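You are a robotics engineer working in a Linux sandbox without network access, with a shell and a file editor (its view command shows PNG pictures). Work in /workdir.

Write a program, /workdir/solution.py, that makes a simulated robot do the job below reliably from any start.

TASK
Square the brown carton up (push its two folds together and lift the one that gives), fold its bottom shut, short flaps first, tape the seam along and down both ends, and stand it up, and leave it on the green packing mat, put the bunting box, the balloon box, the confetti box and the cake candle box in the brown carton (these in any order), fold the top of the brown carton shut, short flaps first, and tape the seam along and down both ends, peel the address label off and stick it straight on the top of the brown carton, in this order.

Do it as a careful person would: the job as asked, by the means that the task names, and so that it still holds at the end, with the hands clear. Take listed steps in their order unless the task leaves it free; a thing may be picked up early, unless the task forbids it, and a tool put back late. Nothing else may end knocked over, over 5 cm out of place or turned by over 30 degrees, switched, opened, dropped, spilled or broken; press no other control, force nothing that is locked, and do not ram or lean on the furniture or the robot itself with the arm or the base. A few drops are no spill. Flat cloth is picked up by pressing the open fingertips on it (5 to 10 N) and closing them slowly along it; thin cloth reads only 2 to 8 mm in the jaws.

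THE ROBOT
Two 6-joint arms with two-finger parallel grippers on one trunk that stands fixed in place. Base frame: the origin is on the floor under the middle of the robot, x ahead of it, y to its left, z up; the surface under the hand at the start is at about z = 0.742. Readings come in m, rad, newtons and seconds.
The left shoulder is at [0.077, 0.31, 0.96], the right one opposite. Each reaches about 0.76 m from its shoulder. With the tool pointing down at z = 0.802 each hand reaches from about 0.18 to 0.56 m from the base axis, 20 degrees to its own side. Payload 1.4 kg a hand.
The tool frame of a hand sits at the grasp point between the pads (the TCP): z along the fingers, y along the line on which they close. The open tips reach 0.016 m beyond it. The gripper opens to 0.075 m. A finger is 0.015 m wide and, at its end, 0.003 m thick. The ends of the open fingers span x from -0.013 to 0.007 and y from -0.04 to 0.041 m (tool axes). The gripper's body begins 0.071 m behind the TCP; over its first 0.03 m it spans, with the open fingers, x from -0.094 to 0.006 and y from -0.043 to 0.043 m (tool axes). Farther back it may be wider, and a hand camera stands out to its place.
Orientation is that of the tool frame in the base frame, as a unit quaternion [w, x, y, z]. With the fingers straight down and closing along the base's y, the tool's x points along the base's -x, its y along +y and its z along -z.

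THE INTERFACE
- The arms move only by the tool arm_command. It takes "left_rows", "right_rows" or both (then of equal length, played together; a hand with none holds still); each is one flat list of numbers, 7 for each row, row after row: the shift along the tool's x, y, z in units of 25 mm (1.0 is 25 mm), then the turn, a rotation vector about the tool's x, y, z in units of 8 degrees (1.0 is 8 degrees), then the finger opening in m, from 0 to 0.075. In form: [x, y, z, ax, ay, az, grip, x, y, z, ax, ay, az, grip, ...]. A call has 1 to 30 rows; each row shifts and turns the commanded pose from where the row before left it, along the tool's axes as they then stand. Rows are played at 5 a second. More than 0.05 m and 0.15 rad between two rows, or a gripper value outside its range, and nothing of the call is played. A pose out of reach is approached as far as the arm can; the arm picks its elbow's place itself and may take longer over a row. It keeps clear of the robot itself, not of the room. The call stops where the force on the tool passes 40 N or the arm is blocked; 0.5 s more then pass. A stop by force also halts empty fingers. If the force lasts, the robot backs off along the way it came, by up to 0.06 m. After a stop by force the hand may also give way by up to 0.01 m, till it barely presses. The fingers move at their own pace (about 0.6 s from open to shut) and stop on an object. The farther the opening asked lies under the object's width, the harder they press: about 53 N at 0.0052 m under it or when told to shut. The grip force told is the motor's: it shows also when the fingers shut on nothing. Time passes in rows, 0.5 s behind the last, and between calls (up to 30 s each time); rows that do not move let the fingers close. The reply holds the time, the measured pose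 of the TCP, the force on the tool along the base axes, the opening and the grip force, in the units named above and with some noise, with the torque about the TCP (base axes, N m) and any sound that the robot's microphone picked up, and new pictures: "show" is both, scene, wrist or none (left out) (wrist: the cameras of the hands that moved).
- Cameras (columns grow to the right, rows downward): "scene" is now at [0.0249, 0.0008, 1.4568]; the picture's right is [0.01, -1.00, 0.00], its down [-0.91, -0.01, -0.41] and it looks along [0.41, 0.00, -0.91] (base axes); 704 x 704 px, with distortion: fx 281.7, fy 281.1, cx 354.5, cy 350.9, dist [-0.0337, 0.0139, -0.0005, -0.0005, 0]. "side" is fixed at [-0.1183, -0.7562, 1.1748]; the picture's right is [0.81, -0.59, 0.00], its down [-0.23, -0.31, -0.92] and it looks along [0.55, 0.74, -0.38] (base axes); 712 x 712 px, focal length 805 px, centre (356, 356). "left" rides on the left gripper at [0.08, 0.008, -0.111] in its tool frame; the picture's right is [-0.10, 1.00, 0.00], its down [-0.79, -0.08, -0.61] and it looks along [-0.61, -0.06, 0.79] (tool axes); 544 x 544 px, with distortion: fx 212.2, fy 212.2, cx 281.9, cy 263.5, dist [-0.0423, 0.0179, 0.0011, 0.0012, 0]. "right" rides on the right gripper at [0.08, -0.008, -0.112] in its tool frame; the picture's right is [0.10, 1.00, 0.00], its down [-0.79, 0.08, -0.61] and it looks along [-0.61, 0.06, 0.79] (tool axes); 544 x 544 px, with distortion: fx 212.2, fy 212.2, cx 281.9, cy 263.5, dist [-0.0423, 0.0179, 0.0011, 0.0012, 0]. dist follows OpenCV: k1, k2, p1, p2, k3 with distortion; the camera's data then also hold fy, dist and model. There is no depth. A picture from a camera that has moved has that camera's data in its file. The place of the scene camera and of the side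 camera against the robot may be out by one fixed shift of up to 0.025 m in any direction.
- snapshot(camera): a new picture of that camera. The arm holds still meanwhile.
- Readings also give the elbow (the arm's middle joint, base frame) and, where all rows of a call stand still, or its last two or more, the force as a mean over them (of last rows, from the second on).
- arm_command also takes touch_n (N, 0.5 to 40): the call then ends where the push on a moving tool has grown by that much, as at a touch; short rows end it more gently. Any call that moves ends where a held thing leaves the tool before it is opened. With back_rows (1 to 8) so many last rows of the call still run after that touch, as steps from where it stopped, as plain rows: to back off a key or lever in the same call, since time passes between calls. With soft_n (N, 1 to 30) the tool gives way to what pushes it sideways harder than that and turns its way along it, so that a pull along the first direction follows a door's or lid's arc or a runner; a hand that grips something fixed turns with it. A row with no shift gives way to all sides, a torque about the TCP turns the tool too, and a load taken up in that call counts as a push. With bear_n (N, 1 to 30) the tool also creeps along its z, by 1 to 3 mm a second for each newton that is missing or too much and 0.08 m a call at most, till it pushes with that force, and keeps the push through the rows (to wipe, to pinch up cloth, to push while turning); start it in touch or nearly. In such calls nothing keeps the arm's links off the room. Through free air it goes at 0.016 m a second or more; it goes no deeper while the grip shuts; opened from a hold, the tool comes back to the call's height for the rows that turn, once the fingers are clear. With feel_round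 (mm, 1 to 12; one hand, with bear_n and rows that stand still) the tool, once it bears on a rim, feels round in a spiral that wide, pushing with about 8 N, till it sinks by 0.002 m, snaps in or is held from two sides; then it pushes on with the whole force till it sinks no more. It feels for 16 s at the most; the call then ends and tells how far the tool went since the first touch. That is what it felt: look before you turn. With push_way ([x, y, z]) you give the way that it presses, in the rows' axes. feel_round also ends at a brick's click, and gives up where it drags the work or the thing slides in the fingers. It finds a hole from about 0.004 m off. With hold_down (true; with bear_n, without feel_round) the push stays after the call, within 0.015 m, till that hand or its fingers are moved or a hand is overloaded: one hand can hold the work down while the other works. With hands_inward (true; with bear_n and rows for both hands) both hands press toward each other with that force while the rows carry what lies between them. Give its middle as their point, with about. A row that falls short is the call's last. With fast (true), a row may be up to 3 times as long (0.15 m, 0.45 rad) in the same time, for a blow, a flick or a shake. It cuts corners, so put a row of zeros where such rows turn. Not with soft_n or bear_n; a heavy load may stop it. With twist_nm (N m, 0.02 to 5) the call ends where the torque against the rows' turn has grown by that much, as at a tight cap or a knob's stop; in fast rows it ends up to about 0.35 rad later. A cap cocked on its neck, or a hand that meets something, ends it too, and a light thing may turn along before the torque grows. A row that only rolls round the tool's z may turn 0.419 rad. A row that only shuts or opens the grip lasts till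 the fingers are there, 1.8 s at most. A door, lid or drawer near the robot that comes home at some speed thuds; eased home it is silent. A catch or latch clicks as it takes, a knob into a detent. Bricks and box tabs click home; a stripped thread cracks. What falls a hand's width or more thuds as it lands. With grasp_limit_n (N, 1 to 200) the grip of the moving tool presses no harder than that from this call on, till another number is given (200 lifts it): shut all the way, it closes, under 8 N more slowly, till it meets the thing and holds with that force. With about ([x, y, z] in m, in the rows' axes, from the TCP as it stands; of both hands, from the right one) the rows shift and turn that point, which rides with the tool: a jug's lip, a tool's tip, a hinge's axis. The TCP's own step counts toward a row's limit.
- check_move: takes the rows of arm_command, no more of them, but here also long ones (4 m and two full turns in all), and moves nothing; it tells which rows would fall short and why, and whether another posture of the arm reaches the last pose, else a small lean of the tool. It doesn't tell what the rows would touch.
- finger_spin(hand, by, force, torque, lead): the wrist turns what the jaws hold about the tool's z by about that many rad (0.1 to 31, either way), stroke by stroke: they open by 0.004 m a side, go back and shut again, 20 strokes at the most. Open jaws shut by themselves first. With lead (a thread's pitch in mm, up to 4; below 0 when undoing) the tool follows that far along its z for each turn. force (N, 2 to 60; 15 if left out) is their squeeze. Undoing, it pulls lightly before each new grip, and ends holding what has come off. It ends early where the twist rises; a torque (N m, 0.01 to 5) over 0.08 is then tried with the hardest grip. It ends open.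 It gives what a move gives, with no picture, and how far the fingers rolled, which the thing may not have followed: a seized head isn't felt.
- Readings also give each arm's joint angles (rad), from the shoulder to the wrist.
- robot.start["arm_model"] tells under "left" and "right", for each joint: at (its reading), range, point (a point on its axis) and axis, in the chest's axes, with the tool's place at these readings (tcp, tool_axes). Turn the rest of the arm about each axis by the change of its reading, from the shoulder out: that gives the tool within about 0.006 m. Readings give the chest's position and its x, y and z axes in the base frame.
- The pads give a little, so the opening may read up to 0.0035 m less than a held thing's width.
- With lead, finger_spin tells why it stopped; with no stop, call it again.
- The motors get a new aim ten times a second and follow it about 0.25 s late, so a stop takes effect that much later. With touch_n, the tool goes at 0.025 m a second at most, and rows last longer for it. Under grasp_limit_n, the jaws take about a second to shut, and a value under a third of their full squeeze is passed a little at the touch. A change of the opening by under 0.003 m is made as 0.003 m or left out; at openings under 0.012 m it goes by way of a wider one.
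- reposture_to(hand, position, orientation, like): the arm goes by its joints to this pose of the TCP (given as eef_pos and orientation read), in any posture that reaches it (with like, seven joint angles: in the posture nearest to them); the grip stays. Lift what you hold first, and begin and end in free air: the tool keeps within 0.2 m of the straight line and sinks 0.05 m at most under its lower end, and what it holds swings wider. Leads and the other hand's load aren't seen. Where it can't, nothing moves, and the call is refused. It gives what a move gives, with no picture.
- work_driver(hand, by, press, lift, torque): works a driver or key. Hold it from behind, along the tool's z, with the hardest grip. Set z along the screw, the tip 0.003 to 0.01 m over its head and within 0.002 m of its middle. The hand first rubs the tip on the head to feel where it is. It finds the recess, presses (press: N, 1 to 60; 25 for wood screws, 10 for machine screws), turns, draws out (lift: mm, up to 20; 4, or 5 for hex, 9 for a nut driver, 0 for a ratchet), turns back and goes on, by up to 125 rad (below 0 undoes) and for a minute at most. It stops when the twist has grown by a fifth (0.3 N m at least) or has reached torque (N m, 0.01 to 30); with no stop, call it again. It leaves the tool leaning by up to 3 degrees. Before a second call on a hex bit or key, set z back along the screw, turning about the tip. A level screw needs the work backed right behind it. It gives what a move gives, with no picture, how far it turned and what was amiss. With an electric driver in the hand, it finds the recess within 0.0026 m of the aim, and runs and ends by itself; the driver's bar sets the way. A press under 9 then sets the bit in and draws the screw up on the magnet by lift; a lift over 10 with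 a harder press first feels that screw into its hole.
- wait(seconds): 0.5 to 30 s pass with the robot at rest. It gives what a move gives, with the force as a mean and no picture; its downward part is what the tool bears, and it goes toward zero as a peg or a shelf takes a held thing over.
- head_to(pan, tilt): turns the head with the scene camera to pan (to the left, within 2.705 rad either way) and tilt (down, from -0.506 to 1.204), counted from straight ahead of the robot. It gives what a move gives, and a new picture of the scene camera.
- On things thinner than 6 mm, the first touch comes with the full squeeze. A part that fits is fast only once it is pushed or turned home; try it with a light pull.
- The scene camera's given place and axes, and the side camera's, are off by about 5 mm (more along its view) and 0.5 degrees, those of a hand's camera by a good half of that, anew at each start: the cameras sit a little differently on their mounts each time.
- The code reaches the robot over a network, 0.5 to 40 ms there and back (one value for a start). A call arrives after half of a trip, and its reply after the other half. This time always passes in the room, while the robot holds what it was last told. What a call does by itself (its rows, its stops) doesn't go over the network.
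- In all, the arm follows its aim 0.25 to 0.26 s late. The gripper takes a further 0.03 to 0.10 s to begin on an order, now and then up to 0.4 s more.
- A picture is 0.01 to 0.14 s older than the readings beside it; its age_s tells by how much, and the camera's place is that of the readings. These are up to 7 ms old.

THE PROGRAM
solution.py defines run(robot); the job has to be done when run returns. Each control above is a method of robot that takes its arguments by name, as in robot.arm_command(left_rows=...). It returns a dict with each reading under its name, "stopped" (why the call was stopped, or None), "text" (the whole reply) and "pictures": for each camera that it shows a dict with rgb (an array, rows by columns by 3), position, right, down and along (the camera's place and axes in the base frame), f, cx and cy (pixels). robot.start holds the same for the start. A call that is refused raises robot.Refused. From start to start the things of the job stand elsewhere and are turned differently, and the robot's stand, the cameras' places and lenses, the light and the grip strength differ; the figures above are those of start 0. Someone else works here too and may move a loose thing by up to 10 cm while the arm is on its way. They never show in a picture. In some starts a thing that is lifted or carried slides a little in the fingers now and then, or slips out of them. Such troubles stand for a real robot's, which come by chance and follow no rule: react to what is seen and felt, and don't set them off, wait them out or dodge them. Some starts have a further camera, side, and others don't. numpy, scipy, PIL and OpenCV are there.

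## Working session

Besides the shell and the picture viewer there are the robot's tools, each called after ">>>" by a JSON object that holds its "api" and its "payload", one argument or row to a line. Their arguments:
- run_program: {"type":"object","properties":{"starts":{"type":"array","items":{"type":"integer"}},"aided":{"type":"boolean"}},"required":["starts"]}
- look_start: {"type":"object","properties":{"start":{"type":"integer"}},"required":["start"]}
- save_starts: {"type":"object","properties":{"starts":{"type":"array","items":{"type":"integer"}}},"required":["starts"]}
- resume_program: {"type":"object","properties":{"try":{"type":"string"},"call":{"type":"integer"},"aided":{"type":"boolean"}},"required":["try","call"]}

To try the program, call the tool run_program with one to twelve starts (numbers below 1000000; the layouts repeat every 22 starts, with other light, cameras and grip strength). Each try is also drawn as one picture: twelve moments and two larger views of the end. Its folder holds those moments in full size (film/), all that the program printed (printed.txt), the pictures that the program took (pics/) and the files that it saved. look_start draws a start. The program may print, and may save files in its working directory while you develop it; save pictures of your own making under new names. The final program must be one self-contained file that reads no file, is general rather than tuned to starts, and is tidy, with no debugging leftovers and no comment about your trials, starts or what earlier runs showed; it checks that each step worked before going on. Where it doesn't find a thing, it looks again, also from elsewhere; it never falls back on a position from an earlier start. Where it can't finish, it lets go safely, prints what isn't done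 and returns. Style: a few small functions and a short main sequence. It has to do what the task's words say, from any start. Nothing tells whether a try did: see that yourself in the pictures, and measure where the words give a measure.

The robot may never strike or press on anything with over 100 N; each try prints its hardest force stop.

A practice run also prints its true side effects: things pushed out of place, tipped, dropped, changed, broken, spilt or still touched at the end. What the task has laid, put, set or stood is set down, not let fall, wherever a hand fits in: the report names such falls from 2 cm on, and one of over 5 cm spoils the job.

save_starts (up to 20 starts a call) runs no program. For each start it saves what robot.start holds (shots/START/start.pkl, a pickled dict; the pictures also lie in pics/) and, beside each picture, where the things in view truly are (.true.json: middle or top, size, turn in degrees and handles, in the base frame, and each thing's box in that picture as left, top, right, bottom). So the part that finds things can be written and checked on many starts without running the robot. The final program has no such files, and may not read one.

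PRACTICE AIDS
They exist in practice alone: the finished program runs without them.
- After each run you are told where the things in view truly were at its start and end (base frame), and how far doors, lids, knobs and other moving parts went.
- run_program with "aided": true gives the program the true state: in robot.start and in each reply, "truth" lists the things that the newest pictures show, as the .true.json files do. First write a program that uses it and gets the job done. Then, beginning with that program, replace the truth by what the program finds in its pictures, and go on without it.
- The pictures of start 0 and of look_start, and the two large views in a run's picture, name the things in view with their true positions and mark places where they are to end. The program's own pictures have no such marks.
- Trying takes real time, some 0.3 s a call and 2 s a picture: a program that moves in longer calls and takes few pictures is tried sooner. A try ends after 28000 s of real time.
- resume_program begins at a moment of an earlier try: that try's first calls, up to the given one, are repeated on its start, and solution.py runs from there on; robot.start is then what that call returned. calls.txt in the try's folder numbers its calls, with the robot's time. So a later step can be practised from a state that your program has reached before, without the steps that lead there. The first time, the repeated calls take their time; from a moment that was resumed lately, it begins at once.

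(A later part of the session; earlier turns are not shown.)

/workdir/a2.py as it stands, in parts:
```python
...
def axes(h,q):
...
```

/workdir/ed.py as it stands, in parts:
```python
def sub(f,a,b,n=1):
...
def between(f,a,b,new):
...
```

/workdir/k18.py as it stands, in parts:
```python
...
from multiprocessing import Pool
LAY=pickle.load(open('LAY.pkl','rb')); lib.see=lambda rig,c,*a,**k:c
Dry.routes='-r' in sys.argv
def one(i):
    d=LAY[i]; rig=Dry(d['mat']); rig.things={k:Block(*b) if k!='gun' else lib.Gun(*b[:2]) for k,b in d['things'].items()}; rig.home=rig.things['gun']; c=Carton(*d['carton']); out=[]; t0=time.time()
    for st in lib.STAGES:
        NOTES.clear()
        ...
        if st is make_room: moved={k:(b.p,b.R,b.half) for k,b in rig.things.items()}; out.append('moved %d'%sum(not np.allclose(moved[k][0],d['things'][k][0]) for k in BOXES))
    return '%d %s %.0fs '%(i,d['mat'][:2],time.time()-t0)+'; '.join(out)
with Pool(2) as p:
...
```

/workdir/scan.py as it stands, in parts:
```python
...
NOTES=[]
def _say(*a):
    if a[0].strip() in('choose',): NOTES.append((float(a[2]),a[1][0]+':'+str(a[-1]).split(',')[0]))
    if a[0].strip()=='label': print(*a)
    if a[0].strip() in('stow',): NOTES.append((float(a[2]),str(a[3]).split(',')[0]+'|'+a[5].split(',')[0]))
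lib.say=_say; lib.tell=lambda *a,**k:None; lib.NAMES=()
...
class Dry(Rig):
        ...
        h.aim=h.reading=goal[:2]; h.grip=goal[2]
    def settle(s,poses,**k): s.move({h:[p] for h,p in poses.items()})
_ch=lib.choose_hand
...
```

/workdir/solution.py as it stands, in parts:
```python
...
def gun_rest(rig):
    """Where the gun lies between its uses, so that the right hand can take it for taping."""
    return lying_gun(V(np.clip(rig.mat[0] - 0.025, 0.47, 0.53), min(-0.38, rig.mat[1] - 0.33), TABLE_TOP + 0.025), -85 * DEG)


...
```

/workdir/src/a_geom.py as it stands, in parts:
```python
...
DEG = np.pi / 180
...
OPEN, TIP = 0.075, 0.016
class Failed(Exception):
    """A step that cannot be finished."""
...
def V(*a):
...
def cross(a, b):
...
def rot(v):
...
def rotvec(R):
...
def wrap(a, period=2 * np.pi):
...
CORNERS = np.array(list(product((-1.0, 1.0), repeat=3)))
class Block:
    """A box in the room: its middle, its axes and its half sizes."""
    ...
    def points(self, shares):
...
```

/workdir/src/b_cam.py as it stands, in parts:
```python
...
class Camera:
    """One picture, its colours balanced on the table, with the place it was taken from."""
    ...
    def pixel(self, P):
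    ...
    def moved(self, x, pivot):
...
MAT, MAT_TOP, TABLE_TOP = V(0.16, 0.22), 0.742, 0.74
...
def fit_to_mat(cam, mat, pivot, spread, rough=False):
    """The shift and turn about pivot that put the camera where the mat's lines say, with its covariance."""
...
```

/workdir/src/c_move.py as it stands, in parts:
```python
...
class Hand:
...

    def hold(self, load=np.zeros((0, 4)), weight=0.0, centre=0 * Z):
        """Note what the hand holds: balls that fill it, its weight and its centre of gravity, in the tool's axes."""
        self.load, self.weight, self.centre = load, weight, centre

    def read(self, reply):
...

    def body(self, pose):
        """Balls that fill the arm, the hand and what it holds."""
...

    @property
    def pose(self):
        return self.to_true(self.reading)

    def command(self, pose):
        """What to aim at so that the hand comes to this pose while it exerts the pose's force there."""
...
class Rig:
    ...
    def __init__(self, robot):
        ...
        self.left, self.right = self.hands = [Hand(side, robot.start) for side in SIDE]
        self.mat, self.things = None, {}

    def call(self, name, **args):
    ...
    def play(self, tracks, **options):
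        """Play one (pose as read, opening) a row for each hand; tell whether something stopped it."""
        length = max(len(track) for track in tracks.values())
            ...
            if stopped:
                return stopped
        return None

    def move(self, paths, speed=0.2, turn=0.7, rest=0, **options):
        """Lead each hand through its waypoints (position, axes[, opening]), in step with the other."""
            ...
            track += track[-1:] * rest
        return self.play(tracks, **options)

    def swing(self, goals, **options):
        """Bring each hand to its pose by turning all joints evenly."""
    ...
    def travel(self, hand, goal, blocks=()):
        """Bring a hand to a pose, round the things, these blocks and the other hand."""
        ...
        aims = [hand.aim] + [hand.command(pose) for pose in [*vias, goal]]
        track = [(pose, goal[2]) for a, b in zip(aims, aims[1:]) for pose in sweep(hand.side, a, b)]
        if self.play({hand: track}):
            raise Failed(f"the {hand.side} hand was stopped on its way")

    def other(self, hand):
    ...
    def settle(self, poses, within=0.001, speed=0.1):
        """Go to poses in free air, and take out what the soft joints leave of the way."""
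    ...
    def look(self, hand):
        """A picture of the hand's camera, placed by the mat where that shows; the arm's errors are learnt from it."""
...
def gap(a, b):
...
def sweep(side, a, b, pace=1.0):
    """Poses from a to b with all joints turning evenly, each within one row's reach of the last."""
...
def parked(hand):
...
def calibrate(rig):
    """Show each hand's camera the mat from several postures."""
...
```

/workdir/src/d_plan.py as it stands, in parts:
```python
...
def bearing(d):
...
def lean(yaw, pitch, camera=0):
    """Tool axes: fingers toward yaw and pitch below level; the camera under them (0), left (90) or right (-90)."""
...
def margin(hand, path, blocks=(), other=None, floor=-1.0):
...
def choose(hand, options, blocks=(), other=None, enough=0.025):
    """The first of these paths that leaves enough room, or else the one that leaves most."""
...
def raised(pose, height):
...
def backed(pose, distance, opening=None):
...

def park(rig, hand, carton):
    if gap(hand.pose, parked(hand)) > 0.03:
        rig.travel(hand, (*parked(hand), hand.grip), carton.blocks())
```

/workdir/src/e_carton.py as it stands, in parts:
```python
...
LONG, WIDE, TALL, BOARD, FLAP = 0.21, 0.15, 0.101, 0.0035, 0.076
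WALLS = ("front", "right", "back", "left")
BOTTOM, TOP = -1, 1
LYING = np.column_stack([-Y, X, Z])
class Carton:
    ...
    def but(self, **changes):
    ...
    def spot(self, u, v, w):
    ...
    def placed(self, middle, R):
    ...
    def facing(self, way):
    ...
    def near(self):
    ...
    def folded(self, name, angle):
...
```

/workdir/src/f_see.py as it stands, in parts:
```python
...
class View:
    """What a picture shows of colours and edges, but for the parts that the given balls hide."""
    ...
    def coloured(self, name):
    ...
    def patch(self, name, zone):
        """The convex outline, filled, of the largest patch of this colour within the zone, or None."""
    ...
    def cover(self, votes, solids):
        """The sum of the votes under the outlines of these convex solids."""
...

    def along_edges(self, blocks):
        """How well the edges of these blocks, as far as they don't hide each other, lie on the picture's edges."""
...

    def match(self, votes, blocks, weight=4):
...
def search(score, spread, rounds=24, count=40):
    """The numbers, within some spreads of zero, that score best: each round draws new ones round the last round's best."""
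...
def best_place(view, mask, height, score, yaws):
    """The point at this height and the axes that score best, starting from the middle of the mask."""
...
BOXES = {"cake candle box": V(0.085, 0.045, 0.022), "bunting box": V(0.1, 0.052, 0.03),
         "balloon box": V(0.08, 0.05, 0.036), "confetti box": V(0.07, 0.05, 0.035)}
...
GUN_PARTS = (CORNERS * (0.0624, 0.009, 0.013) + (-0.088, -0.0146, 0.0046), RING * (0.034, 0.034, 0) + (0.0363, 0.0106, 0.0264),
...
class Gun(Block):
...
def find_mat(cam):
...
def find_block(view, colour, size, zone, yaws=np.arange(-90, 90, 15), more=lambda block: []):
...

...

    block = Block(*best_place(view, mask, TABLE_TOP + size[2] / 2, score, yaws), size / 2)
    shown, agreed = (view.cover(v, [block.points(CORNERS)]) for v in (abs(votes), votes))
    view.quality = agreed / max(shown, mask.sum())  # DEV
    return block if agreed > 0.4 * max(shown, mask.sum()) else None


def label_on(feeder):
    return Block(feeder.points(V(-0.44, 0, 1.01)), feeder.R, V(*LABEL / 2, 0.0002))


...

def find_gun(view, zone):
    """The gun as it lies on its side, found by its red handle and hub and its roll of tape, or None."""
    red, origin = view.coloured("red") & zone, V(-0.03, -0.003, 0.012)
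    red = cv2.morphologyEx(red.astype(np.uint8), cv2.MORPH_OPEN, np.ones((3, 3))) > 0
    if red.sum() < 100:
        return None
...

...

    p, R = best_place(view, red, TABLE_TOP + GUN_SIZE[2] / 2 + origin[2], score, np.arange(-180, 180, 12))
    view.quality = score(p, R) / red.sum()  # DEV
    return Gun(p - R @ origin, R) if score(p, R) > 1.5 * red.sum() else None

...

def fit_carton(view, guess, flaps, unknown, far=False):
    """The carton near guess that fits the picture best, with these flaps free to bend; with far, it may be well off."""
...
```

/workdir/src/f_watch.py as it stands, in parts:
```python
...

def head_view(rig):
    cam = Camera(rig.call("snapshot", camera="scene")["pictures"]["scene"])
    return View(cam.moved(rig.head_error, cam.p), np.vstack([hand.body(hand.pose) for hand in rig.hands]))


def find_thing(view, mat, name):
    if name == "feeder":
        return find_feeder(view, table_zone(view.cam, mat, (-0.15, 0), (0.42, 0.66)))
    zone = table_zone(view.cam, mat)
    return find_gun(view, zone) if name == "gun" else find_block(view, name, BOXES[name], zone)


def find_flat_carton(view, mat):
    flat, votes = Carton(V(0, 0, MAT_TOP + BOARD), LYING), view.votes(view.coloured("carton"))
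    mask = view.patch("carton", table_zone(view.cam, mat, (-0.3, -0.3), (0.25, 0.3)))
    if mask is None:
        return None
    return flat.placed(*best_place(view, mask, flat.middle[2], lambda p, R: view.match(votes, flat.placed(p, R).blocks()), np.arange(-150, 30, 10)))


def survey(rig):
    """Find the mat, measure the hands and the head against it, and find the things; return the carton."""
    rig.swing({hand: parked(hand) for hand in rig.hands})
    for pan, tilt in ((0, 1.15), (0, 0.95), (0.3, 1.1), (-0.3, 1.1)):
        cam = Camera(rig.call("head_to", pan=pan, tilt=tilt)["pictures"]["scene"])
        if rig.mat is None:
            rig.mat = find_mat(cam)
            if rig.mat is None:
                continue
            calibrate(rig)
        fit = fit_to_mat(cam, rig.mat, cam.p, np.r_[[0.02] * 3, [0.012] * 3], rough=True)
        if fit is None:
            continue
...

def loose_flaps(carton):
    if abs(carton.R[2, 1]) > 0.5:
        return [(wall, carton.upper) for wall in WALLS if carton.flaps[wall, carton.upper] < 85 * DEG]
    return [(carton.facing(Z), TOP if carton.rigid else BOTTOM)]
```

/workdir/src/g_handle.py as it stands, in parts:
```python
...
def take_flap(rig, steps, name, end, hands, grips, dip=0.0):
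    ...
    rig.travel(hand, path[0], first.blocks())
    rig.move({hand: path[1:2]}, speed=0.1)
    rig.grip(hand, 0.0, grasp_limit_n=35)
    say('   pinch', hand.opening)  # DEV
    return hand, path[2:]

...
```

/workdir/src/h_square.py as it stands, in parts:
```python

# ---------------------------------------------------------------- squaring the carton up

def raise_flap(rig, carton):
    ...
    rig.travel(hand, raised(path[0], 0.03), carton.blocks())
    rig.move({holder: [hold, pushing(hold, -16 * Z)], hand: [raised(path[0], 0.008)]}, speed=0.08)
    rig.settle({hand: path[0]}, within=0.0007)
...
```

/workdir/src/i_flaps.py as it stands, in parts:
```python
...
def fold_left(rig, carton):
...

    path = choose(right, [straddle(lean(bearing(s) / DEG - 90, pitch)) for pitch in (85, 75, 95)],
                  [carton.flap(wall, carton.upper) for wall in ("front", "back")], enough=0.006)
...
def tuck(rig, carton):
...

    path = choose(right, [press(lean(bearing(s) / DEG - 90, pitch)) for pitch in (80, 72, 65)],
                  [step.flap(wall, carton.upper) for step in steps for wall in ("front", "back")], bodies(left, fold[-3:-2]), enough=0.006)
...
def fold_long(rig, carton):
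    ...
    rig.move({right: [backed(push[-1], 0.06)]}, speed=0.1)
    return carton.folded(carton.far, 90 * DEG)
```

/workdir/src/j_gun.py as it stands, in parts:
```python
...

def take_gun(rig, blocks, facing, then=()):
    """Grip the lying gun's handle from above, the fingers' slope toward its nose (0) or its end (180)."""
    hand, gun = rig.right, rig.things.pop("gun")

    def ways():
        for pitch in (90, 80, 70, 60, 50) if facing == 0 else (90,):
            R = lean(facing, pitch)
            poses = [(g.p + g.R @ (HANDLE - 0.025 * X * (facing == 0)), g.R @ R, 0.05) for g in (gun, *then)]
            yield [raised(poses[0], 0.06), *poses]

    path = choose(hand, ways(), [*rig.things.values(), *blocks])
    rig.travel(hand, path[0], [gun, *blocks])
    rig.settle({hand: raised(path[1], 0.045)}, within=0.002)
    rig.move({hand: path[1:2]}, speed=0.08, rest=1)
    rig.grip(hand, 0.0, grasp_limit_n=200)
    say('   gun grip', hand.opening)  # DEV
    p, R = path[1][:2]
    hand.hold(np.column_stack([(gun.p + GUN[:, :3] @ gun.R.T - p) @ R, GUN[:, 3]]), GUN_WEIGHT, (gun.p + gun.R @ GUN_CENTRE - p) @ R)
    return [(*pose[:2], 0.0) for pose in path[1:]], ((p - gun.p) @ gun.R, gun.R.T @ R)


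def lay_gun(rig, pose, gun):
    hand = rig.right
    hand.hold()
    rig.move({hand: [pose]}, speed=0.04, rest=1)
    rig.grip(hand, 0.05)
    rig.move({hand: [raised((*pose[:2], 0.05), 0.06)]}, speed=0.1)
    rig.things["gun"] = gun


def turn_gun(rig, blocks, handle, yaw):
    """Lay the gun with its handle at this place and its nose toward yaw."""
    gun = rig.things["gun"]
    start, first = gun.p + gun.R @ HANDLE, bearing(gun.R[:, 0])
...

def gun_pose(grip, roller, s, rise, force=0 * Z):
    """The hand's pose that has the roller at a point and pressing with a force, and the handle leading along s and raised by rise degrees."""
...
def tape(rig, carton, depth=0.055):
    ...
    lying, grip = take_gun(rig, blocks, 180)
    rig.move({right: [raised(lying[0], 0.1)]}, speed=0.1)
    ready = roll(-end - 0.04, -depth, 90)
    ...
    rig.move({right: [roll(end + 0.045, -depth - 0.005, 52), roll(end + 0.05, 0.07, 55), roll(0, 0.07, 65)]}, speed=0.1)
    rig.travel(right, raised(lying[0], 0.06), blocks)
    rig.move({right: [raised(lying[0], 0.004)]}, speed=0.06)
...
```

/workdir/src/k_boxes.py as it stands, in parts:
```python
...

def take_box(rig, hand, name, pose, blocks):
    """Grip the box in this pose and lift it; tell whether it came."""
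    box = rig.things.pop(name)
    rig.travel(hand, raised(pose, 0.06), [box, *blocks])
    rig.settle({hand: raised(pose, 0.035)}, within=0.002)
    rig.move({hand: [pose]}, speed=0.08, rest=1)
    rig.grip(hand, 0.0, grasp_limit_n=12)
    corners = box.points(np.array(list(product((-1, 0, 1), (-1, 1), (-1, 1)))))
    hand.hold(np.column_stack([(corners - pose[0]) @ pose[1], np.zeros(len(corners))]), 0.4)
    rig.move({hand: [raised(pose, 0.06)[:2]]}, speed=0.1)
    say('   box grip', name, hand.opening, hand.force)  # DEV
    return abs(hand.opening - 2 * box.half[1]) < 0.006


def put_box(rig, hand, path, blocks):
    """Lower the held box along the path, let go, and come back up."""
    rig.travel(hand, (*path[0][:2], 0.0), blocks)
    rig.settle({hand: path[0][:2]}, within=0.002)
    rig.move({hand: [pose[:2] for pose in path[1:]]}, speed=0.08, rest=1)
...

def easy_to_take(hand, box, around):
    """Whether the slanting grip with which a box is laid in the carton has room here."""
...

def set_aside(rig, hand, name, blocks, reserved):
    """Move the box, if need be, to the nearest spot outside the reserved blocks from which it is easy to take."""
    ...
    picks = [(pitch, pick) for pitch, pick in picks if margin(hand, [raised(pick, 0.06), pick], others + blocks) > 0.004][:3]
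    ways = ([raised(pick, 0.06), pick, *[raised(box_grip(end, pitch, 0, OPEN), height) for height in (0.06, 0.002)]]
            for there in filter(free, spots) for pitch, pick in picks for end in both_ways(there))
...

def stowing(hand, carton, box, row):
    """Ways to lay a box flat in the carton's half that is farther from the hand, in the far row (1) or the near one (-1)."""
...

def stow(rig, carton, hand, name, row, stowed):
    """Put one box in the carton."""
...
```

View /workdir/v/m1.png

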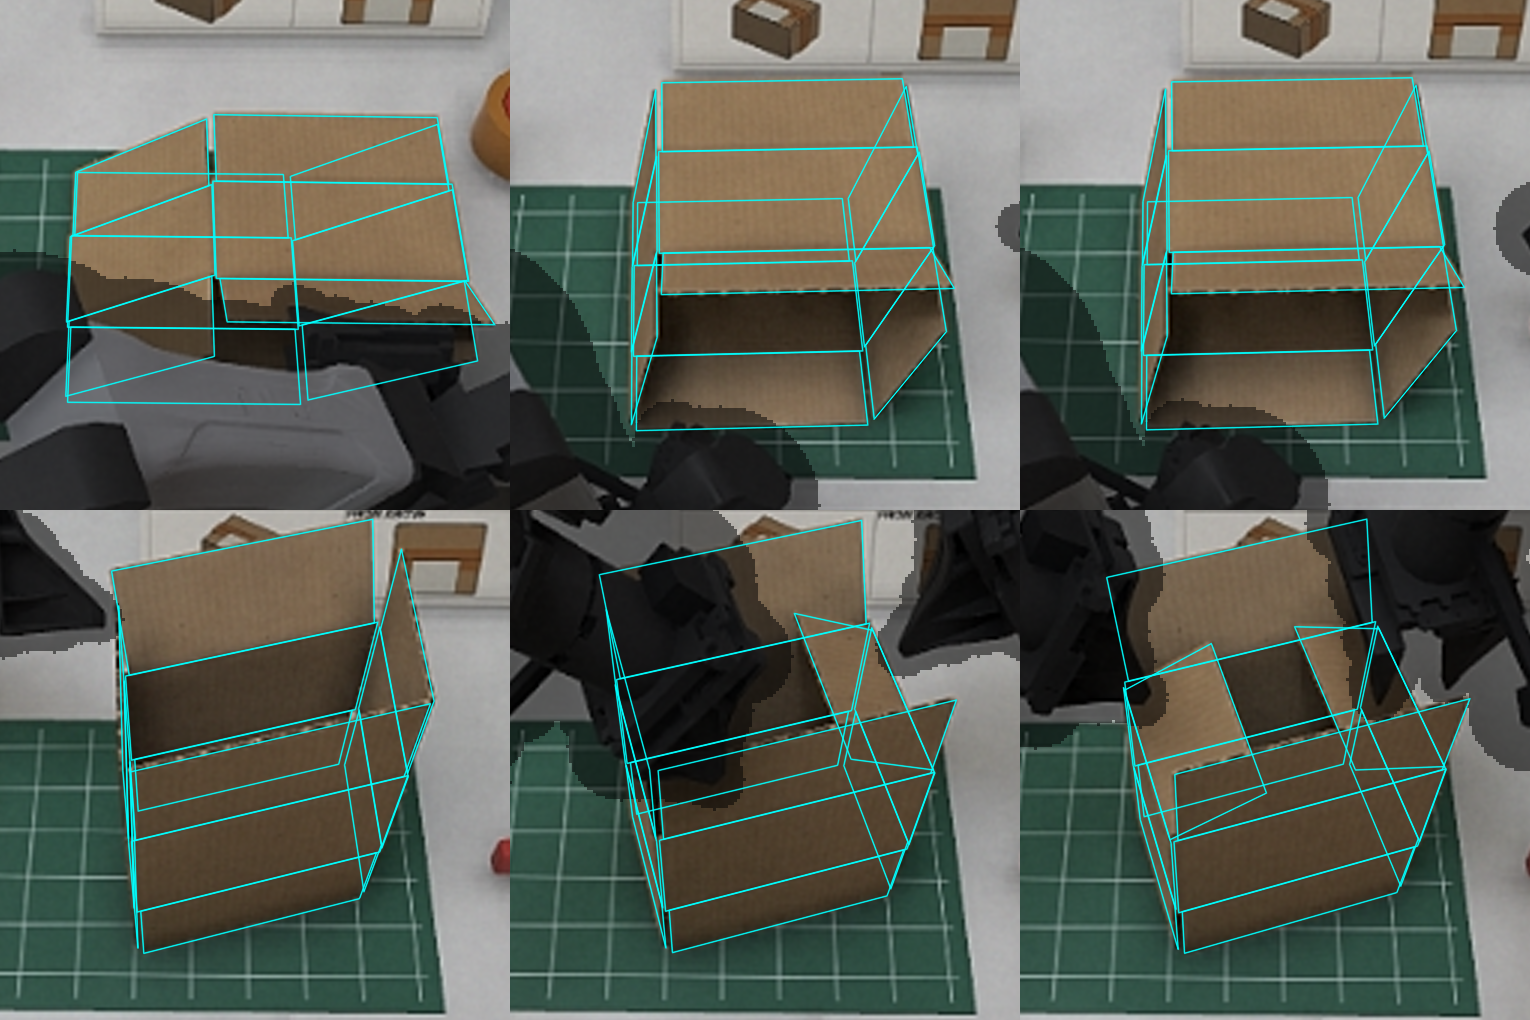

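```bash
cd /workdir; python3 - <<'E'
import sys; sys.path.insert(0,'/workdir')
from ed import *
# ---- moving
sub('c_move.py','''    def hold(self, load=np.zeros((0, 4)), weight=0.0, centre=0 * Z):
        """Note what the hand holds: balls that fill it, its weight and its centre of gravity, in the tool's axes."""
        self.load, self.weight, self.centre = load, weight, centre
''','''    def hold(self, load=np.zeros((0, 4)), weight=0.0, centre=0 * Z, source=None):
        """Note what the hand holds: balls that fill it, its weight and its centre of gravity (tool axes), and where it took it."""
        self.load, self.weight, self.centre, self.source = load, weight, centre, source
''')
sub('c_move.py','for each hand; tell whether something stopped it."""','for each hand."""')
sub('c_move.py','''                return stopped
        return None
''','''                raise Failed(f"a move was stopped ({stopped})")
''')
sub('c_move.py','return self.play(tracks, **options)','self.play(tracks, **options)',0)
sub('c_move.py','''        track = [(pose, goal[2]) for a, b in zip(aims, aims[1:]) for pose in sweep(hand.side, a, b)]
        if self.play({hand: track}):
            raise Failed(f"the {hand.side} hand was stopped on its way")
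''','''        self.play({hand: [(pose, goal[2]) for a, b in zip(aims, aims[1:]) for pose in sweep(hand.side, a, b)]})
''')
sub('c_move.py','''        self.mat, self.things = None, {}
''','''        self.mat = self.head_error = self.also_brown = self.carton = self.gun_home = None
        self.things, self.stowed = {}, {}
''')
sub('d_plan.py','''def park(rig, hand, carton):
    if gap(hand.pose, parked(hand)) > 0.03:
        rig.travel(hand, (*parked(hand), hand.grip), carton.blocks())
''','''def park(rig, hand, carton):
    if gap(hand.pose, parked(hand)) > 0.03:
        rig.travel(hand, (*parked(hand), hand.grip), carton.blocks())


def set_down(rig, hand, pose, blocks):
    """Bring what the hand holds down to this pose, let go of it and rise."""
    rig.travel(hand, (*raised(pose, 0.06)[:2], 0.0), blocks)
    rig.settle({hand: raised(pose, 0.06)[:2]}, within=0.002)
    rig.move({hand: [raised(pose, 0.006)[:2]]}, speed=0.07)
    hand.hold()
    rig.move({hand: [pose[:2]]}, speed=0.04, rest=1)
    rig.grip(hand, pose[2])
    rig.move({hand: [raised(pose, 0.06)]}, speed=0.1)


def withdraw(rig, carton):
    """Get both hands out of whatever went wrong: what one still holds goes back to where it lay."""
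    for hand in sorted(rig.hands, key=lambda hand: hand.source is not None):
        with contextlib.suppress(Failed):
            holding = hand.source is not None and hand.opening > 0.012 and hand.squeeze > 4
            if not holding:
                hand.hold()
            if gap(hand.pose, parked(hand)) > 0.03:
                pose, hand.trim = (*hand.pose, 0.0 if holding else min(OPEN, hand.opening + 0.015)), np.zeros(3)
                rig.move({hand: [pose]}, speed=0.05, rest=2)
                rig.move({hand: max(([backed(pose, 0.05)], [raised(pose, 0.06)], [raised(backed(pose, 0.03), 0.03)]),
                                    key=lambda path: margin(hand, path, carton.blocks()))}, speed=0.06)
            if holding:
                set_down(rig, hand, hand.source, carton.blocks())
''')
# ---- seeing
between('f_see.py','    block = Block(*best_place','def label_on','''    block = Block(*best_place(view, mask, TABLE_TOP + size[2] / 2, score, yaws), size / 2)
    return block if view.agreement(mask, [block.points(CORNERS)]) > 0.5 else None


''')
sub('f_see.py','''    def along_edges(''','''    def agreement(self, mask, solids):
        """The share that the mask and the outlines of these solids have in common, dark parts left aside."""
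        votes = self.votes(mask, self.dark)
        return self.cover(np.maximum(votes, 0), solids) / max(1, (votes > 0).sum() - self.cover(np.minimum(votes, 0), solids))

    def along_edges(''')
sub('f_see.py','    view.quality = score(p, R) / red.sum()  # DEV\n','')
sub('f_see.py','''    red, origin = view.coloured("red") & zone, V(-0.03, -0.003, 0.012)
    red = cv2.morphologyEx(red.astype(np.uint8), cv2.MORPH_OPEN, np.ones((3, 3))) > 0
''','''    red, origin = reds_in(view, zone), V(-0.03, -0.003, 0.012)
''')
sub('f_see.py','def find_gun(','''def reds_in(view, zone):
    return cv2.morphologyEx((view.coloured("red") & zone).astype(np.uint8), cv2.MORPH_OPEN, np.ones((3, 3))) > 0


def find_gun(''')
between('f_see.py','def fit_carton(',None,'''def loose_flaps(carton):
    """The flaps whose angle a picture has to tell."""
    if abs(carton.R[2, 1]) < 0.5:
        return [(carton.facing(Z), TOP if carton.rigid else BOTTOM)]
    return [(wall, carton.upper) for wall in (("front", "back") if carton.shut(carton.upper) else WALLS)]


def fit_carton(view, votes, guess, far=False):
    """The carton near guess that fits the picture best, and its score; with far, it may be well off."""
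    flaps, skewing = loose_flaps(guess), not guess.rigid
    trust = np.r_[0.14, [0.2] * len(flaps)]

    def varied(x):
        bent = {key: min(guess.flaps[key] + angle, 91 * DEG) for key, angle in zip(flaps, x[4:])}
        carton = guess.but(skew=max(guess.skew + x[3] * skewing, 2 * DEG), flaps={**guess.flaps, **bent})
        return carton.placed(V(*(guess.middle[:2] + x[:2]), carton.middle[2]), rot(x[2] * Z) @ guess.R)

    def score(x):
        return view.match(votes, varied(x).blocks()) - 12 * np.log1p(np.square(x[3:] / trust)).sum()

    x = search(score, np.r_[V(0.05, 0.05, 0.3) if far else V(0.009, 0.009, 0.05), trust], 14, 40)
    for n, key in enumerate(flaps):
        x = max([x] + [np.where(np.arange(len(x)) == 4 + n, angle - guess.flaps[key], x) for angle in np.arange(-40, 91, 10) * DEG], key=score)
    x = x + search(lambda step: score(x + step), np.r_[0.003, 0.003, 0.02, trust / 2.5], 16, 40)
    return varied(x), score(x)
''')
sub('e_carton.py','''    @property
    def rigid(self):
        """Whether shut flaps at one end keep it square."""
        return any(min(self.flaps[wall, end] for wall in WALLS) > 85 * DEG for end in (BOTTOM, TOP))
''','''    def shut(self, end):
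        return min(self.flaps[wall, end] for wall in WALLS) > 78 * DEG

    @property
    def rigid(self):
        """Whether shut flaps at one end keep it square."""
        return self.shut(BOTTOM) or self.shut(TOP)

    def like(self, other, within, turn=6 * DEG):
        return np.linalg.norm((self.p - other.p)[:2]) < within and np.linalg.norm(rotvec(self.R @ other.R.T)) < turn
''')
between('f_watch.py','def head_view','def find_flat_carton','''def head_view(rig):
    cam = Camera(rig.call("snapshot", camera="scene")["pictures"]["scene"])
    return View(cam.moved(rig.head_error, cam.p), np.vstack([hand.body(hand.pose) for hand in rig.hands]))


def find_thing(view, mat, name):
    if name == "feeder":
        return find_feeder(view, table_zone(view.cam, mat, (-0.15, 0), (0.42, 0.66)))
    zone = table_zone(view.cam, mat)
    return find_gun(view, zone) if name == "gun" else find_block(view, name, BOXES[name], zone)


def still_there(view, mat, name, thing):
    """How well the picture agrees with the thing lying where it did, from 0 to 1."""
    zone = table_zone(view.cam, thing.p, (-0.2, -0.2), (0.2, 0.2)) & table_zone(view.cam, mat)
    if name == "gun":
        return view.agreement(reds_in(view, zone), [thing.p + points @ thing.R.T for points in GUN_PARTS[:2]])
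    mask = view.patch("dark" if name == "feeder" else name, zone)
    return 0.0 if mask is None else view.agreement(mask, [thing.points(CORNERS)])


def reach_for(rig, hand, name, pose, blocks):
    """Bring the hand over the pose in which it is to grip this thing, and make sure that the thing is still there."""
    rig.travel(hand, raised(pose, 0.06), blocks)
    rig.settle({hand: raised(pose, 0.045)}, within=0.002)
    share = still_there(View(rig.look(hand)), rig.mat, name, rig.things[name])
    wrist_log(rig, hand, name, share)  # DEV
    if share < 0.45:
        raise Failed(f"the {name} has moved")


''')
between('f_watch.py','def survey',None,'''def outline(cam, carton, rim):
    """The pixels that the carton covers, and so many more round it."""
    hull = cv2.convexHull(cam.pixel(np.vstack([block.points(CORNERS) for block in carton.blocks()])).astype(np.int32))
    return cv2.dilate(cv2.fillConvexPoly(np.zeros(cam.image.shape[:2], np.uint8), hull, 1), np.ones((2 * rim + 1,) * 2)) > 0


def survey(rig):
    """Find the mat, measure the hands and the head against it, and find the things."""
    rig.swing({hand: parked(hand) for hand in rig.hands})
    for pan, tilt in ((0, 1.15), (0, 0.95), (0.3, 1.1), (-0.3, 1.1)):
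        cam = Camera(rig.call("head_to", pan=pan, tilt=tilt)["pictures"]["scene"])
        if rig.mat is None:
            rig.mat = find_mat(cam)
            if rig.mat is None:
                continue
            calibrate(rig)
        fit = fit_to_mat(cam, rig.mat, cam.p, np.r_[[0.02] * 3, [0.012] * 3], rough=True)
        if fit is None:
            continue
        rig.head_error = fit[0]
        view = head_view(rig)
        found = {name: find_thing(view, rig.mat, name) for name in [*BOXES, "gun", "feeder"] if name not in rig.things}
        rig.things.update({name: thing for name, thing in found.items() if thing}, board=find_board(view, rig.mat))
        rig.carton = find_flat_carton(view, rig.mat)
        if rig.carton and all(found.values()):
            drawn = view.coloured("carton") & ~outline(view.cam, rig.carton, 3) & table_zone(view.cam, rig.mat, (0.16, -0.42), (1.2, 0.5))
            rig.also_brown, rig.gun_home = cv2.dilate(drawn.astype(np.uint8), np.ones((3, 3))) > 0, rig.things["gun"]
            return
    raise Failed("not all things were found")


def carton_votes(rig, view):
    """For each pixel, 1 where it shows the carton, -1 where it doesn't, and 0 where it can't tell."""
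    unknown = view.dark | np.any([view.coloured(name) for name in BOXES], 0)
    votes = view.votes(view.coloured("carton"), unknown) * ~rig.also_brown
    if "gun" in rig.things:
        roll = view.cam.pixel(rig.things["gun"].p + GUN_PARTS[2] * 1.15 @ rig.things["gun"].R.T)
        cv2.fillConvexPoly(votes, cv2.convexHull(roll.astype(np.int32)), 0)
    return votes


def misfit(view, votes, carton):
    """The pixels that speak against the carton standing so, as a share of those that it covers."""
    solids = [block.points(CORNERS) for block in carton.blocks()]
    brown, other = (cv2.erode((votes * sign > 0).astype(np.float32), np.ones((3, 3))) for sign in (1, -1))
    brown *= outline(view.cam, carton, 25)
    return (view.cover(other, solids) + brown.sum() - view.cover(brown, solids)) / max(view.cover(abs(votes), solids), 1)


def confirm(rig, carton):
    """Make sure that the carton still stands where it was seen."""
    view = head_view(rig)
    wrong = misfit(view, carton_votes(rig, view), carton)
    say('   confirm %.3f' % wrong)  # DEV
    if wrong > 0.09:
        raise Failed("the carton has moved")


def follow_things(rig, view):
    """Find again those things on the table that no longer lie where they did."""
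    for name in [*BOXES, "gun", "feeder"]:
        if name not in rig.stowed and (name not in rig.things or still_there(view, rig.mat, name, rig.things[name]) < 0.72):
            thing = find_thing(view, rig.mat, name)
            say('   refind', name, name in rig.things and (still_there(view, rig.mat, name, rig.things[name]), rig.things[name].p), thing and (still_there(view, rig.mat, name, thing), thing.p))  # DEV
            if thing and still_there(view, rig.mat, name, thing) > 0.6:
                rig.things[name] = thing


def tipped(carton):
    """The carton as it would lie or stand if it had tipped over toward the robot or away from it."""
    for angle in (np.pi / 2, -np.pi / 2):
        fallen = carton.placed(carton.middle, rot(carton.seam * angle) @ carton.R)
        lowest = min(block.points(CORNERS)[:, 2].min() for block in fallen.blocks())
        yield fallen.but(p=fallen.p + (MAT_TOP - lowest) * Z)


def see(rig, expected, before=None):
    """Look how the carton stands now: as expected, as before, or else anywhere near."""
    view = head_view(rig)
    follow_things(rig, view)
    votes = carton_votes(rig, view)
    guesses = [expected] + [before] * (before is not None and not (before.like(expected, 0.01) and abs(before.skew - expected.skew) < 0.2))
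    for far in (False, True):
        carton = max((fit_carton(view, votes, guess, far) for guess in guesses), key=lambda fit: fit[1])[0]
        seen_log(rig, view, votes, expected, before, carton)  # DEV
        if misfit(view, votes, carton) < 0.06:
            rig.carton = carton
            return carton
        guesses += [*tipped(guesses[-1])] * int(expected.skew > 60 * DEG)
    raise Failed("the carton doesn't show as it should")
''')
# ---- handling
sub('g_handle.py','''    rig.move({hand: path[1:2]}, speed=0.1)
    rig.grip(hand, 0.0, grasp_limit_n=35)
    say('   pinch', hand.opening)  # DEV
''','''    confirm(rig, first)
    rig.move({hand: path[1:2]}, speed=0.1)
    if not 0.001 < rig.grip(hand, 0.0, grasp_limit_n=35) < 0.0055:
        raise Failed("the fingers missed the flap")
''')
sub('h_square.py','''    rig.move({holder: [hold, pushing''','''    confirm(rig, carton)
    rig.move({holder: [hold, pushing''')
sub('i_flaps.py','''[press(lean(bearing(s) / DEG - 90, pitch)) for pitch in (80, 72, 65)]''','''[press(lean(bearing(s) / DEG - 90, pitch)) for pitch in (80, 72, 65, 58, 52)]''')
sub('i_flaps.py','''for pitch in (85, 75, 95)]''','''for pitch in (85, 75, 95, 67)]''')
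sub('i_flaps.py','''    return carton.folded(carton.far, 90 * DEG)''','''    return carton.but(skew=90 * DEG, flaps={**carton.flaps, **{(wall, carton.upper): 90 * DEG for wall in WALLS}})''')
between('j_gun.py','def take_gun','def gun_pose','''def take_gun(rig, blocks, facing, then=()):
    """Grip the lying gun's handle from above, the fingers' slope toward its nose (0) or its end (180), fit to lay it then so."""
    hand, gun = rig.right, rig.things["gun"]

    def ways():
        for pitch in (90, 80, 70, 60, 50) if facing == 0 else (90,):
            R = lean(facing, pitch)
            poses = [(g.p + g.R @ (HANDLE - 0.025 * X * (facing == 0)), g.R @ R, 0.05) for g in (gun, *then)]
            yield [raised(poses[0], 0.06), *poses]

    path = choose(hand, ways(), [thing for thing in rig.things.values() if thing is not gun] + blocks)[1:]
    reach_for(rig, hand, "gun", path[0], blocks)
    rig.move({hand: path[:1]}, speed=0.08, rest=1)
    if abs(rig.grip(hand, 0.0, grasp_limit_n=200) - 0.022) > 0.004:
        raise Failed("the fingers missed the gun's handle")
    (p, R), _ = path[0][:2], rig.things.pop("gun")
    hand.hold(np.column_stack([(gun.p + GUN[:, :3] @ gun.R.T - p) @ R, GUN[:, 3]]), GUN_WEIGHT, (gun.p + gun.R @ GUN_CENTRE - p) @ R, path[0])
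    return path, ((p - gun.p) @ gun.R, gun.R.T @ R)


def move_gun(rig, carton, goal):
    """Lay the gun like goal."""
    gun, hand, blocks = rig.things["gun"], rig.right, carton.blocks()
    start, end = gun.p + gun.R @ HANDLE, goal.p + goal.R @ HANDLE
    first, last = bearing(gun.R[:, 0]), bearing(goal.R[:, 0])
    path, _ = take_gun(rig, blocks, 0, [lying_gun(start + (end - start) * t, first + (last - first) * t) for t in np.linspace(0, 1, 7)[1:]])
    rig.move({hand: [raised(pose, 0.06)[:2] for pose in path]}, speed=0.08, turn=0.5)
    set_down(rig, hand, path[-1], blocks)
    rig.things["gun"] = goal
    return carton


''')
sub('j_gun.py','''    rig.move({right: [raised(lying[0], 0.1)]}, speed=0.1)''','''    rig.move({right: [raised(lying[0], 0.1)[:2]]}, speed=0.1)''')
between('j_gun.py','    rig.travel(right, raised(lying[0], 0.06), blocks)',None,'''    set_down(rig, right, lying[0], blocks)
    rig.things["gun"] = gun
    return carton
''')
between('k_boxes.py','def take_box','def easy_to_take','''def take_box(rig, hand, name, pose, blocks):
    """Grip the box in this pose and lift it."""
    reach_for(rig, hand, name, pose, blocks)
    rig.move({hand: [pose]}, speed=0.08, rest=1)
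    rig.grip(hand, 0.0, grasp_limit_n=12)
    check_grip(hand, name)
    corners = rig.things.pop(name).points(np.array(list(product((-1, 0, 1), (-1, 1), (-1, 1)))))
    hand.hold(np.column_stack([(corners - pose[0]) @ pose[1], np.zeros(len(corners))]), 0.4, source=pose)
    rig.move({hand: [raised(pose, 0.06)[:2]]}, speed=0.1)
    check_grip(hand, name)


def check_grip(hand, name):
    if abs(hand.opening + 0.001 - BOXES[name][1]) > 0.005:
        raise Failed(f"the {name} isn't in the fingers")


''')
between('k_boxes.py','def set_aside','    spots = ','''def lies_well(rig, hand, name, box, reserved):
    """Whether a box that lies so is out of the reserved blocks, and easy to take."""
    others = [thing for key, thing in rig.things.items() if key != name]
    return min(block.clearance(filling(box)) for block in reserved) > 0.004 and easy_to_take(hand, box, others + reserved[1:])


def set_aside(rig, carton, hand, name, reserved):
    """Move the box to the nearest spot where it lies well."""
    box, blocks = rig.things[name], carton.blocks()
    others = [thing for key, thing in rig.things.items() if key != name]

    def free(there):
        P, roomy = filling(there)[:, :3] - rig.mat, Block(there.p, there.R, there.half + (0.008, 0.008, 0))
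        return (P[:, 0].min() > -0.185 and abs(P[:, 1]).max() < 0.625
                and min(block.clearance(filling(there)) for block in others + blocks) > 0.035 and lies_well(rig, hand, name, roomy, reserved))

''')
between('k_boxes.py','    ways = ([raised(pick','def stowing','''    ways = ([pick, *[raised(box_grip(end, pitch, 0, OPEN), height) for height in (0.06, 0.002)]]
            for there in filter(free, spots) for pitch, pick in picks for end in both_ways(there))
    pick, _, place = choose(hand, ways, others + blocks, enough=0.004)
    take_box(rig, hand, name, pick, blocks)
    set_down(rig, hand, place, blocks)
    return carton


''')
between('k_boxes.py','def stow(rig',None,'''def stow(rig, carton, hand, name, row):
    """Put one box in the carton."""
    box, blocks = rig.things[name], carton.blocks()
    around = [thing for key, thing in rig.things.items() if key != name] + blocks
    inside = blocks + [Block(carton.spot(*block.p), carton.R @ block.R, block.half) for block in rig.stowed.values()]
    offers = []
    for there, grip, path in stowing(hand, carton, box, row):
        room = margin(hand, path, inside, floor=-0.005)
        for side in both_ways(box):
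            pick = box_grip(side, *grip, OPEN)
            offers.append((min(room + 0.005, margin(hand, [pick, raised(pick, 0.06)], around)), pick, there, path))
    room, pick, there, path = max(offers, key=lambda offer: offer[0])
    say('   stow', name, '%.3f' % room, why(hand, path, inside), '|', why(hand, [pick, raised(pick, 0.06)], around))  # DEV
    if room < -0.003:
        raise Failed(f"there is no room to put the {name} in")
    take_box(rig, hand, name, pick, blocks)
    rig.travel(hand, (*path[0][:2], 0.0), blocks)
    rig.settle({hand: path[0][:2]}, within=0.002)
    confirm(rig, carton)
    rig.move({hand: [pose[:2] for pose in path[1:]]}, speed=0.08, rest=1)
    check_grip(hand, name)
    hand.hold()
    rig.stowed[name] = Block((V(*there.p[:2], MAT_TOP + 2 * BOARD + box.half[2]) - carton.p) @ carton.R,
                             carton.R.T @ rot(bearing(carton.seam) * Z), box.half - 0.004 * Y)
    rig.grip(hand, path[-1][2])
    rig.move({hand: path[-2::-1]}, speed=0.1)
    return carton
''')
E
cat > src/m_job.py <<'E'


# ---------------------------------------------------------------- the job
# Each stage looks at the carton as last seen, does the one step that is due and returns the carton as it should then be.
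# When nothing is left to do, it returns None.

def gun_rest(rig):
    """Where the gun lies between its uses, so that the right hand can take it for taping."""
    return lying_gun(V(np.clip(rig.mat[0] - 0.025, 0.47, 0.53), min(-0.38, rig.mat[1] - 0.33), TABLE_TOP + 0.025), -85 * DEG)


def gun_at(rig, goal, within, turn):
    gun = thing(rig, "gun")
    return np.linalg.norm(gun.p - goal.p) < within and abs(wrap(bearing(gun.R[:, 0]) - bearing(goal.R[:, 0]))) < turn


def thing(rig, name):
    if name not in rig.things:
        raise Failed(f"the {name} doesn't show")
    return rig.things[name]


def hand_for(rig, name):
    return rig.left if thing(rig, name).p[1] > rig.mat[1] else rig.right


def make_room(rig, carton):
    """Move the boxes out of the way of the carton and the gun."""
    low, high = min(rig.mat[1] - 0.31, -0.26), max(rig.mat[1] + 0.25, 0.24)
    reserved = [Block(V(0.5, (low + high) / 2, TABLE_TOP), np.eye(3), V(0.4, (high - low) / 2, 0.04)), gun_rest(rig)]
    for name in sorted(set(BOXES) - set(rig.stowed), key=lambda name: -abs(thing(rig, name).p[1])):
        if not lies_well(rig, hand_for(rig, name), name, rig.things[name], reserved):
            return set_aside(rig, carton, hand_for(rig, name), name, reserved)
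    return None


def square_up(rig, carton):
    if carton.skew > 68 * DEG:
        return None
    if carton.flaps["back", BOTTOM] > -15 * DEG:
        return raise_flap(rig, carton)
    y, angle = (0.075, 88 * DEG) if carton.skew < 23 * DEG else (-0.02, 143 * DEG)
    goal = carton.but(p=V(np.clip(rig.mat[0] - 0.04, 0.48, 0.52), rig.mat[1] + y, carton.p[2]), R=LYING)
    if carton.like(goal, 0.012, 4 * DEG):
        return fold_walls(rig, carton, angle)
    turn = rotvec(LYING @ carton.R.T)
    return shift(rig, carton, goal if np.linalg.norm(turn) < 55 * DEG else goal.placed(goal.middle, rot(turn / 2) @ carton.R))


def closing_place(rig, carton, end):
    """The carton standing with this end up, where both hands and the gun reach all round it."""
    if end == BOTTOM:
        x = np.clip(rig.mat[0] - 0.11, 0.465, 0.475)
        middle = V(x, -0.055 - (x - 0.465), MAT_TOP + TALL / 2 + FLAP)
    else:
        x = np.clip(rig.mat[0] - 0.052, 0.46, 0.495)
        middle = V(x, np.clip(rig.mat[1] - 0.092, -0.05, 0.008 - 1.3 * max(x - 0.47, 0)), MAT_TOP + (TALL + BOARD) / 2)
    R = standing(105 * DEG, BOTTOM) if end == BOTTOM else rot(15 * DEG * Z) @ rot(np.pi * Y) @ standing(90 * DEG, BOTTOM)
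    return carton.but(skew=90 * DEG).placed(middle, R).but(skew=carton.skew)


def close(rig, carton, end):
    """Fold this end shut, short flaps first, and tape it."""
    if carton.shut(end):
        return None
    if not gun_at(rig, gun_rest(rig), 0.02, 8 * DEG):
        return move_gun(rig, carton, gun_rest(rig))
    goal = closing_place(rig, carton, end)
    if abs(carton.R[2, 1]) < 0.5:
        return upend(rig, carton, goal)
    if not carton.like(goal, 0.007 if rig.troubled else 0.018):
        return slide(rig, carton, goal)
    for name, least, fold in ((carton.facing(-carton.seam), 50, fold_right), (carton.facing(carton.seam), 50, fold_left), (carton.near, 25, tuck)):
        if carton.flaps[name, end] < least * DEG:
            return fold(rig, carton)
    carton = fold_long(rig, carton)
    park(rig, rig.right, carton)
    return tape(rig, see(rig, carton))


def loading_place(rig, carton):
    return carton.placed(V(np.clip(rig.mat[0] - 0.07, 0.445, 0.472), 0, MAT_TOP + (TALL + BOARD) / 2), rot(np.pi * Y) @ standing(90 * DEG, BOTTOM))


def stand_up(rig, carton):
    if carton.R[2, 1] > 0.5:
        return None
    if carton.R[2, 1] > -0.5:
        return upend(rig, carton, loading_place(rig, carton))
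    return lay_over(rig, carton, carton.placed(V(*carton.middle[:2] + (0.04, 0.03), MAT_TOP + WIDE / 2 + BOARD),
                                               rot(np.pi / 2 * Y) @ standing(90 * DEG, BOTTOM)))


def fill(rig, carton):
    """Each hand lays its two boxes in the carton's other half, the first in the far row."""
    waiting = [name for name in BOXES if name not in rig.stowed]
    if not waiting:
        return None
    if not carton.like(loading_place(rig, carton), 0.007 if rig.troubled else 0.015, 5 * DEG):
        return slide(rig, carton, loading_place(rig, carton))
    hand = hand_for(rig, waiting[0])
    if rig.troubled and (moved := make_room(rig, carton)):
        return moved
    return stow(rig, carton, hand, waiting[0], 1 if len(waiting) % 2 == 0 else -1)


def label(rig, carton):
    if rig.labelled:
        return None
    rig.labelled = True
    return put_label(rig, carton, label_on(thing(rig, "feeder")))


def put_gun_back(rig, carton):
    return None if gun_at(rig, rig.gun_home, 0.02, 10 * DEG) else move_gun(rig, carton, rig.gun_home)


STAGES = {"making room": (make_room, 9),
          "squaring the carton up": (square_up, 14),
          "closing and taping its bottom": (lambda rig, carton: close(rig, carton, BOTTOM), 14),
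          "standing it up on the mat": (stand_up, 5),
          "putting the boxes in": (fill, 14),
          "closing and taping its top": (lambda rig, carton: close(rig, carton, TOP), 13),
          "sticking the label on": (label, 4),
          "putting the gun back": (put_gun_back, 4)}


def work(rig, stage, steps):
    """Do the stage step by step, looking after each what has come of it."""
    for _ in range(steps):
        step_log(rig, stage)  # DEV
        before = rig.carton
        try:
            expected, rig.troubled = stage(rig, before), False
        except Failed as trouble:
            print(f"{trouble}: looking again")
            say('!! trouble', trouble, [f.name for f in traceback.extract_tb(trouble.__traceback__)][1:])  # DEV
            expected, rig.troubled = rig.carton, True
            withdraw(rig, expected)
        if expected is None:
            return
        for hand in rig.hands:
            park(rig, hand, expected)
        see(rig, expected, before)
    raise Failed("too many tries")
E
python3 - <<'E'
import sys; sys.path.insert(0,'/workdir')
from ed import *
sub('c_move.py',"self.things, self.stowed = {}, {}","self.things, self.stowed, self.troubled, self.labelled = {}, {}, False, False")
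sub('/workdir/k18.py',"lib.see=lambda rig,c,*a,**k:c","lib.see=lambda rig,c,*a,**k:c; lib.confirm=lambda *a:0; lib.check_grip=lambda *a:0; lib.reach_for=lambda rig,h,n,p,b:rig.travel(h,raised(p,0.06),b)")
sub('/workdir/k18.py',"rig.home=rig.things['gun'];","rig.gun_home=rig.things['gun']; rig.stowed={}; rig.troubled=rig.labelled=False;")
between('/workdir/k18.py',"    for st in lib.STAGES","    return '%d",'''    for what,(st,n) in lib.STAGES.items():
        NOTES.clear(); k=0
        try:
            while (e:=st(rig,c)) is not None:
                c=e; k+=1; assert k<n,what
                for h in rig.hands: park(rig,h,c)
                for nm in BOXES:
                    if nm not in rig.things and nm not in rig.stowed: p,R=rig.last[:2]; rig.things[nm]=Block(V(*p[:2],0.74+BOXES[nm][2]/2),rot(bearing(cross(R[:,1],Z))*Z),BOXES[nm]/2)
        except Failed as e: out.append('FAIL %s: %s %s %s'%(what,e,[f.name for f in traceback.extract_tb(sys.exc_info()[2])][2:],NOTES[-1:])); break
        bad=[(round(v*1000),t.split(' ')[0]) for v,t in NOTES if v<0.002 and 'label' not in what and not('closing' in what and t.startswith('r:blk') and v>-0.007) and v>-0.5]
        out.append('%d'%k+(' %s'%bad if bad else ''))
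''')
sub('/workdir/k18.py',"def one(i):","_sd=lib.set_down\ndef sd(rig,h,p,b): rig.last=p; _sd(rig,h,p,b)\nlib.set_down=sd\ndef one(i):")
sub('/workdir/scan.py',"    def settle(s,","    def grip(s,h,o,**k): h.grip=o; return {35:0.003,200:0.022}.get(k.get('grasp_limit_n'),o)\n    def settle(s,")
sub('/workdir/scan.py',"    if a[0].strip()=='label': print(*a)\n","")
E
python3 k18.py
```

```text
0 [ 0.435 -0.05 ] 3s 2; 5; 6; 2; 4; 5; 1; 1
1 [0.485 0.   ] 3s 3; 5; 6; 2; 4; 5; 1; 1
2 [0.485 0.   ] 3s 2; 5; 6; 2; 4; 5; 1; 1
3 [0.435 0.1  ] 3s 2; 5; 6; 2; 4; 5; 1; 1
4 [0.585 0.1  ] 3s 4; 5; 6; 2; 4; 5; 1; 1
5 [0.435 0.   ] 3s 2; 5; 6; 2; 4; 5; 1; 1
6 [ 0.485 -0.05 ] 3s 3; 5 [(-2, 'r:plinth/ball29@0')]; 6; 2; 4; 5; 1; 1
7 [0.435 0.05 ] 3s 2; 5; 6; 2; 4; 5; 1; 1
8 [0.535 0.05 ] 3s 3; 5; 6; 2; 4; 5; 1; 1
9 [ 0.535 -0.05 ] 3s 2; 5; 6; 2; 4; 5; 1; 1
10 [ 0.535 -0.05 ] 3s 3; 5; 6; 2; 4; 5; 1; 1
11 [0.535 0.05 ] 3s 1; 5; 6; 2; 4; 5; 1; 1
12 [0.485 0.1  ] 3s 2; 5; 6; 2; 4; 5; 1; 1
13 [0.485 0.1  ] 3s 3; 5; 6; 2; 4; 5; 1; 1
14 [0.485 0.05 ] 3s 2; 5; 6; 2; 4; 5; 1; 1
15 [0.485 0.05 ] 3s 4; 5; 6; 2; 4; 5; 1; 1
16 [ 0.485 -0.1  ] 3s 3; 5; 6; 2; 4; 5; 1; 1
17 [0.485 0.1  ] 3s 3; 5; 6; 2; 4; 5; 1; 1
18 [0.435 0.   ] 2s 1; 6; 6; 2; 4; 5; 1; 1
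19 [ 0.435 -0.05 ] 3s 2; 5; 6; 2; 4; 5; 1; 1
20 [0.485 0.   ] 3s 1; 5; 6; 2; 4; 5; 1; 1
21 [0.485 0.05 ] 3s 1; 5; 6; 2; 4; 5; 1; 1
```

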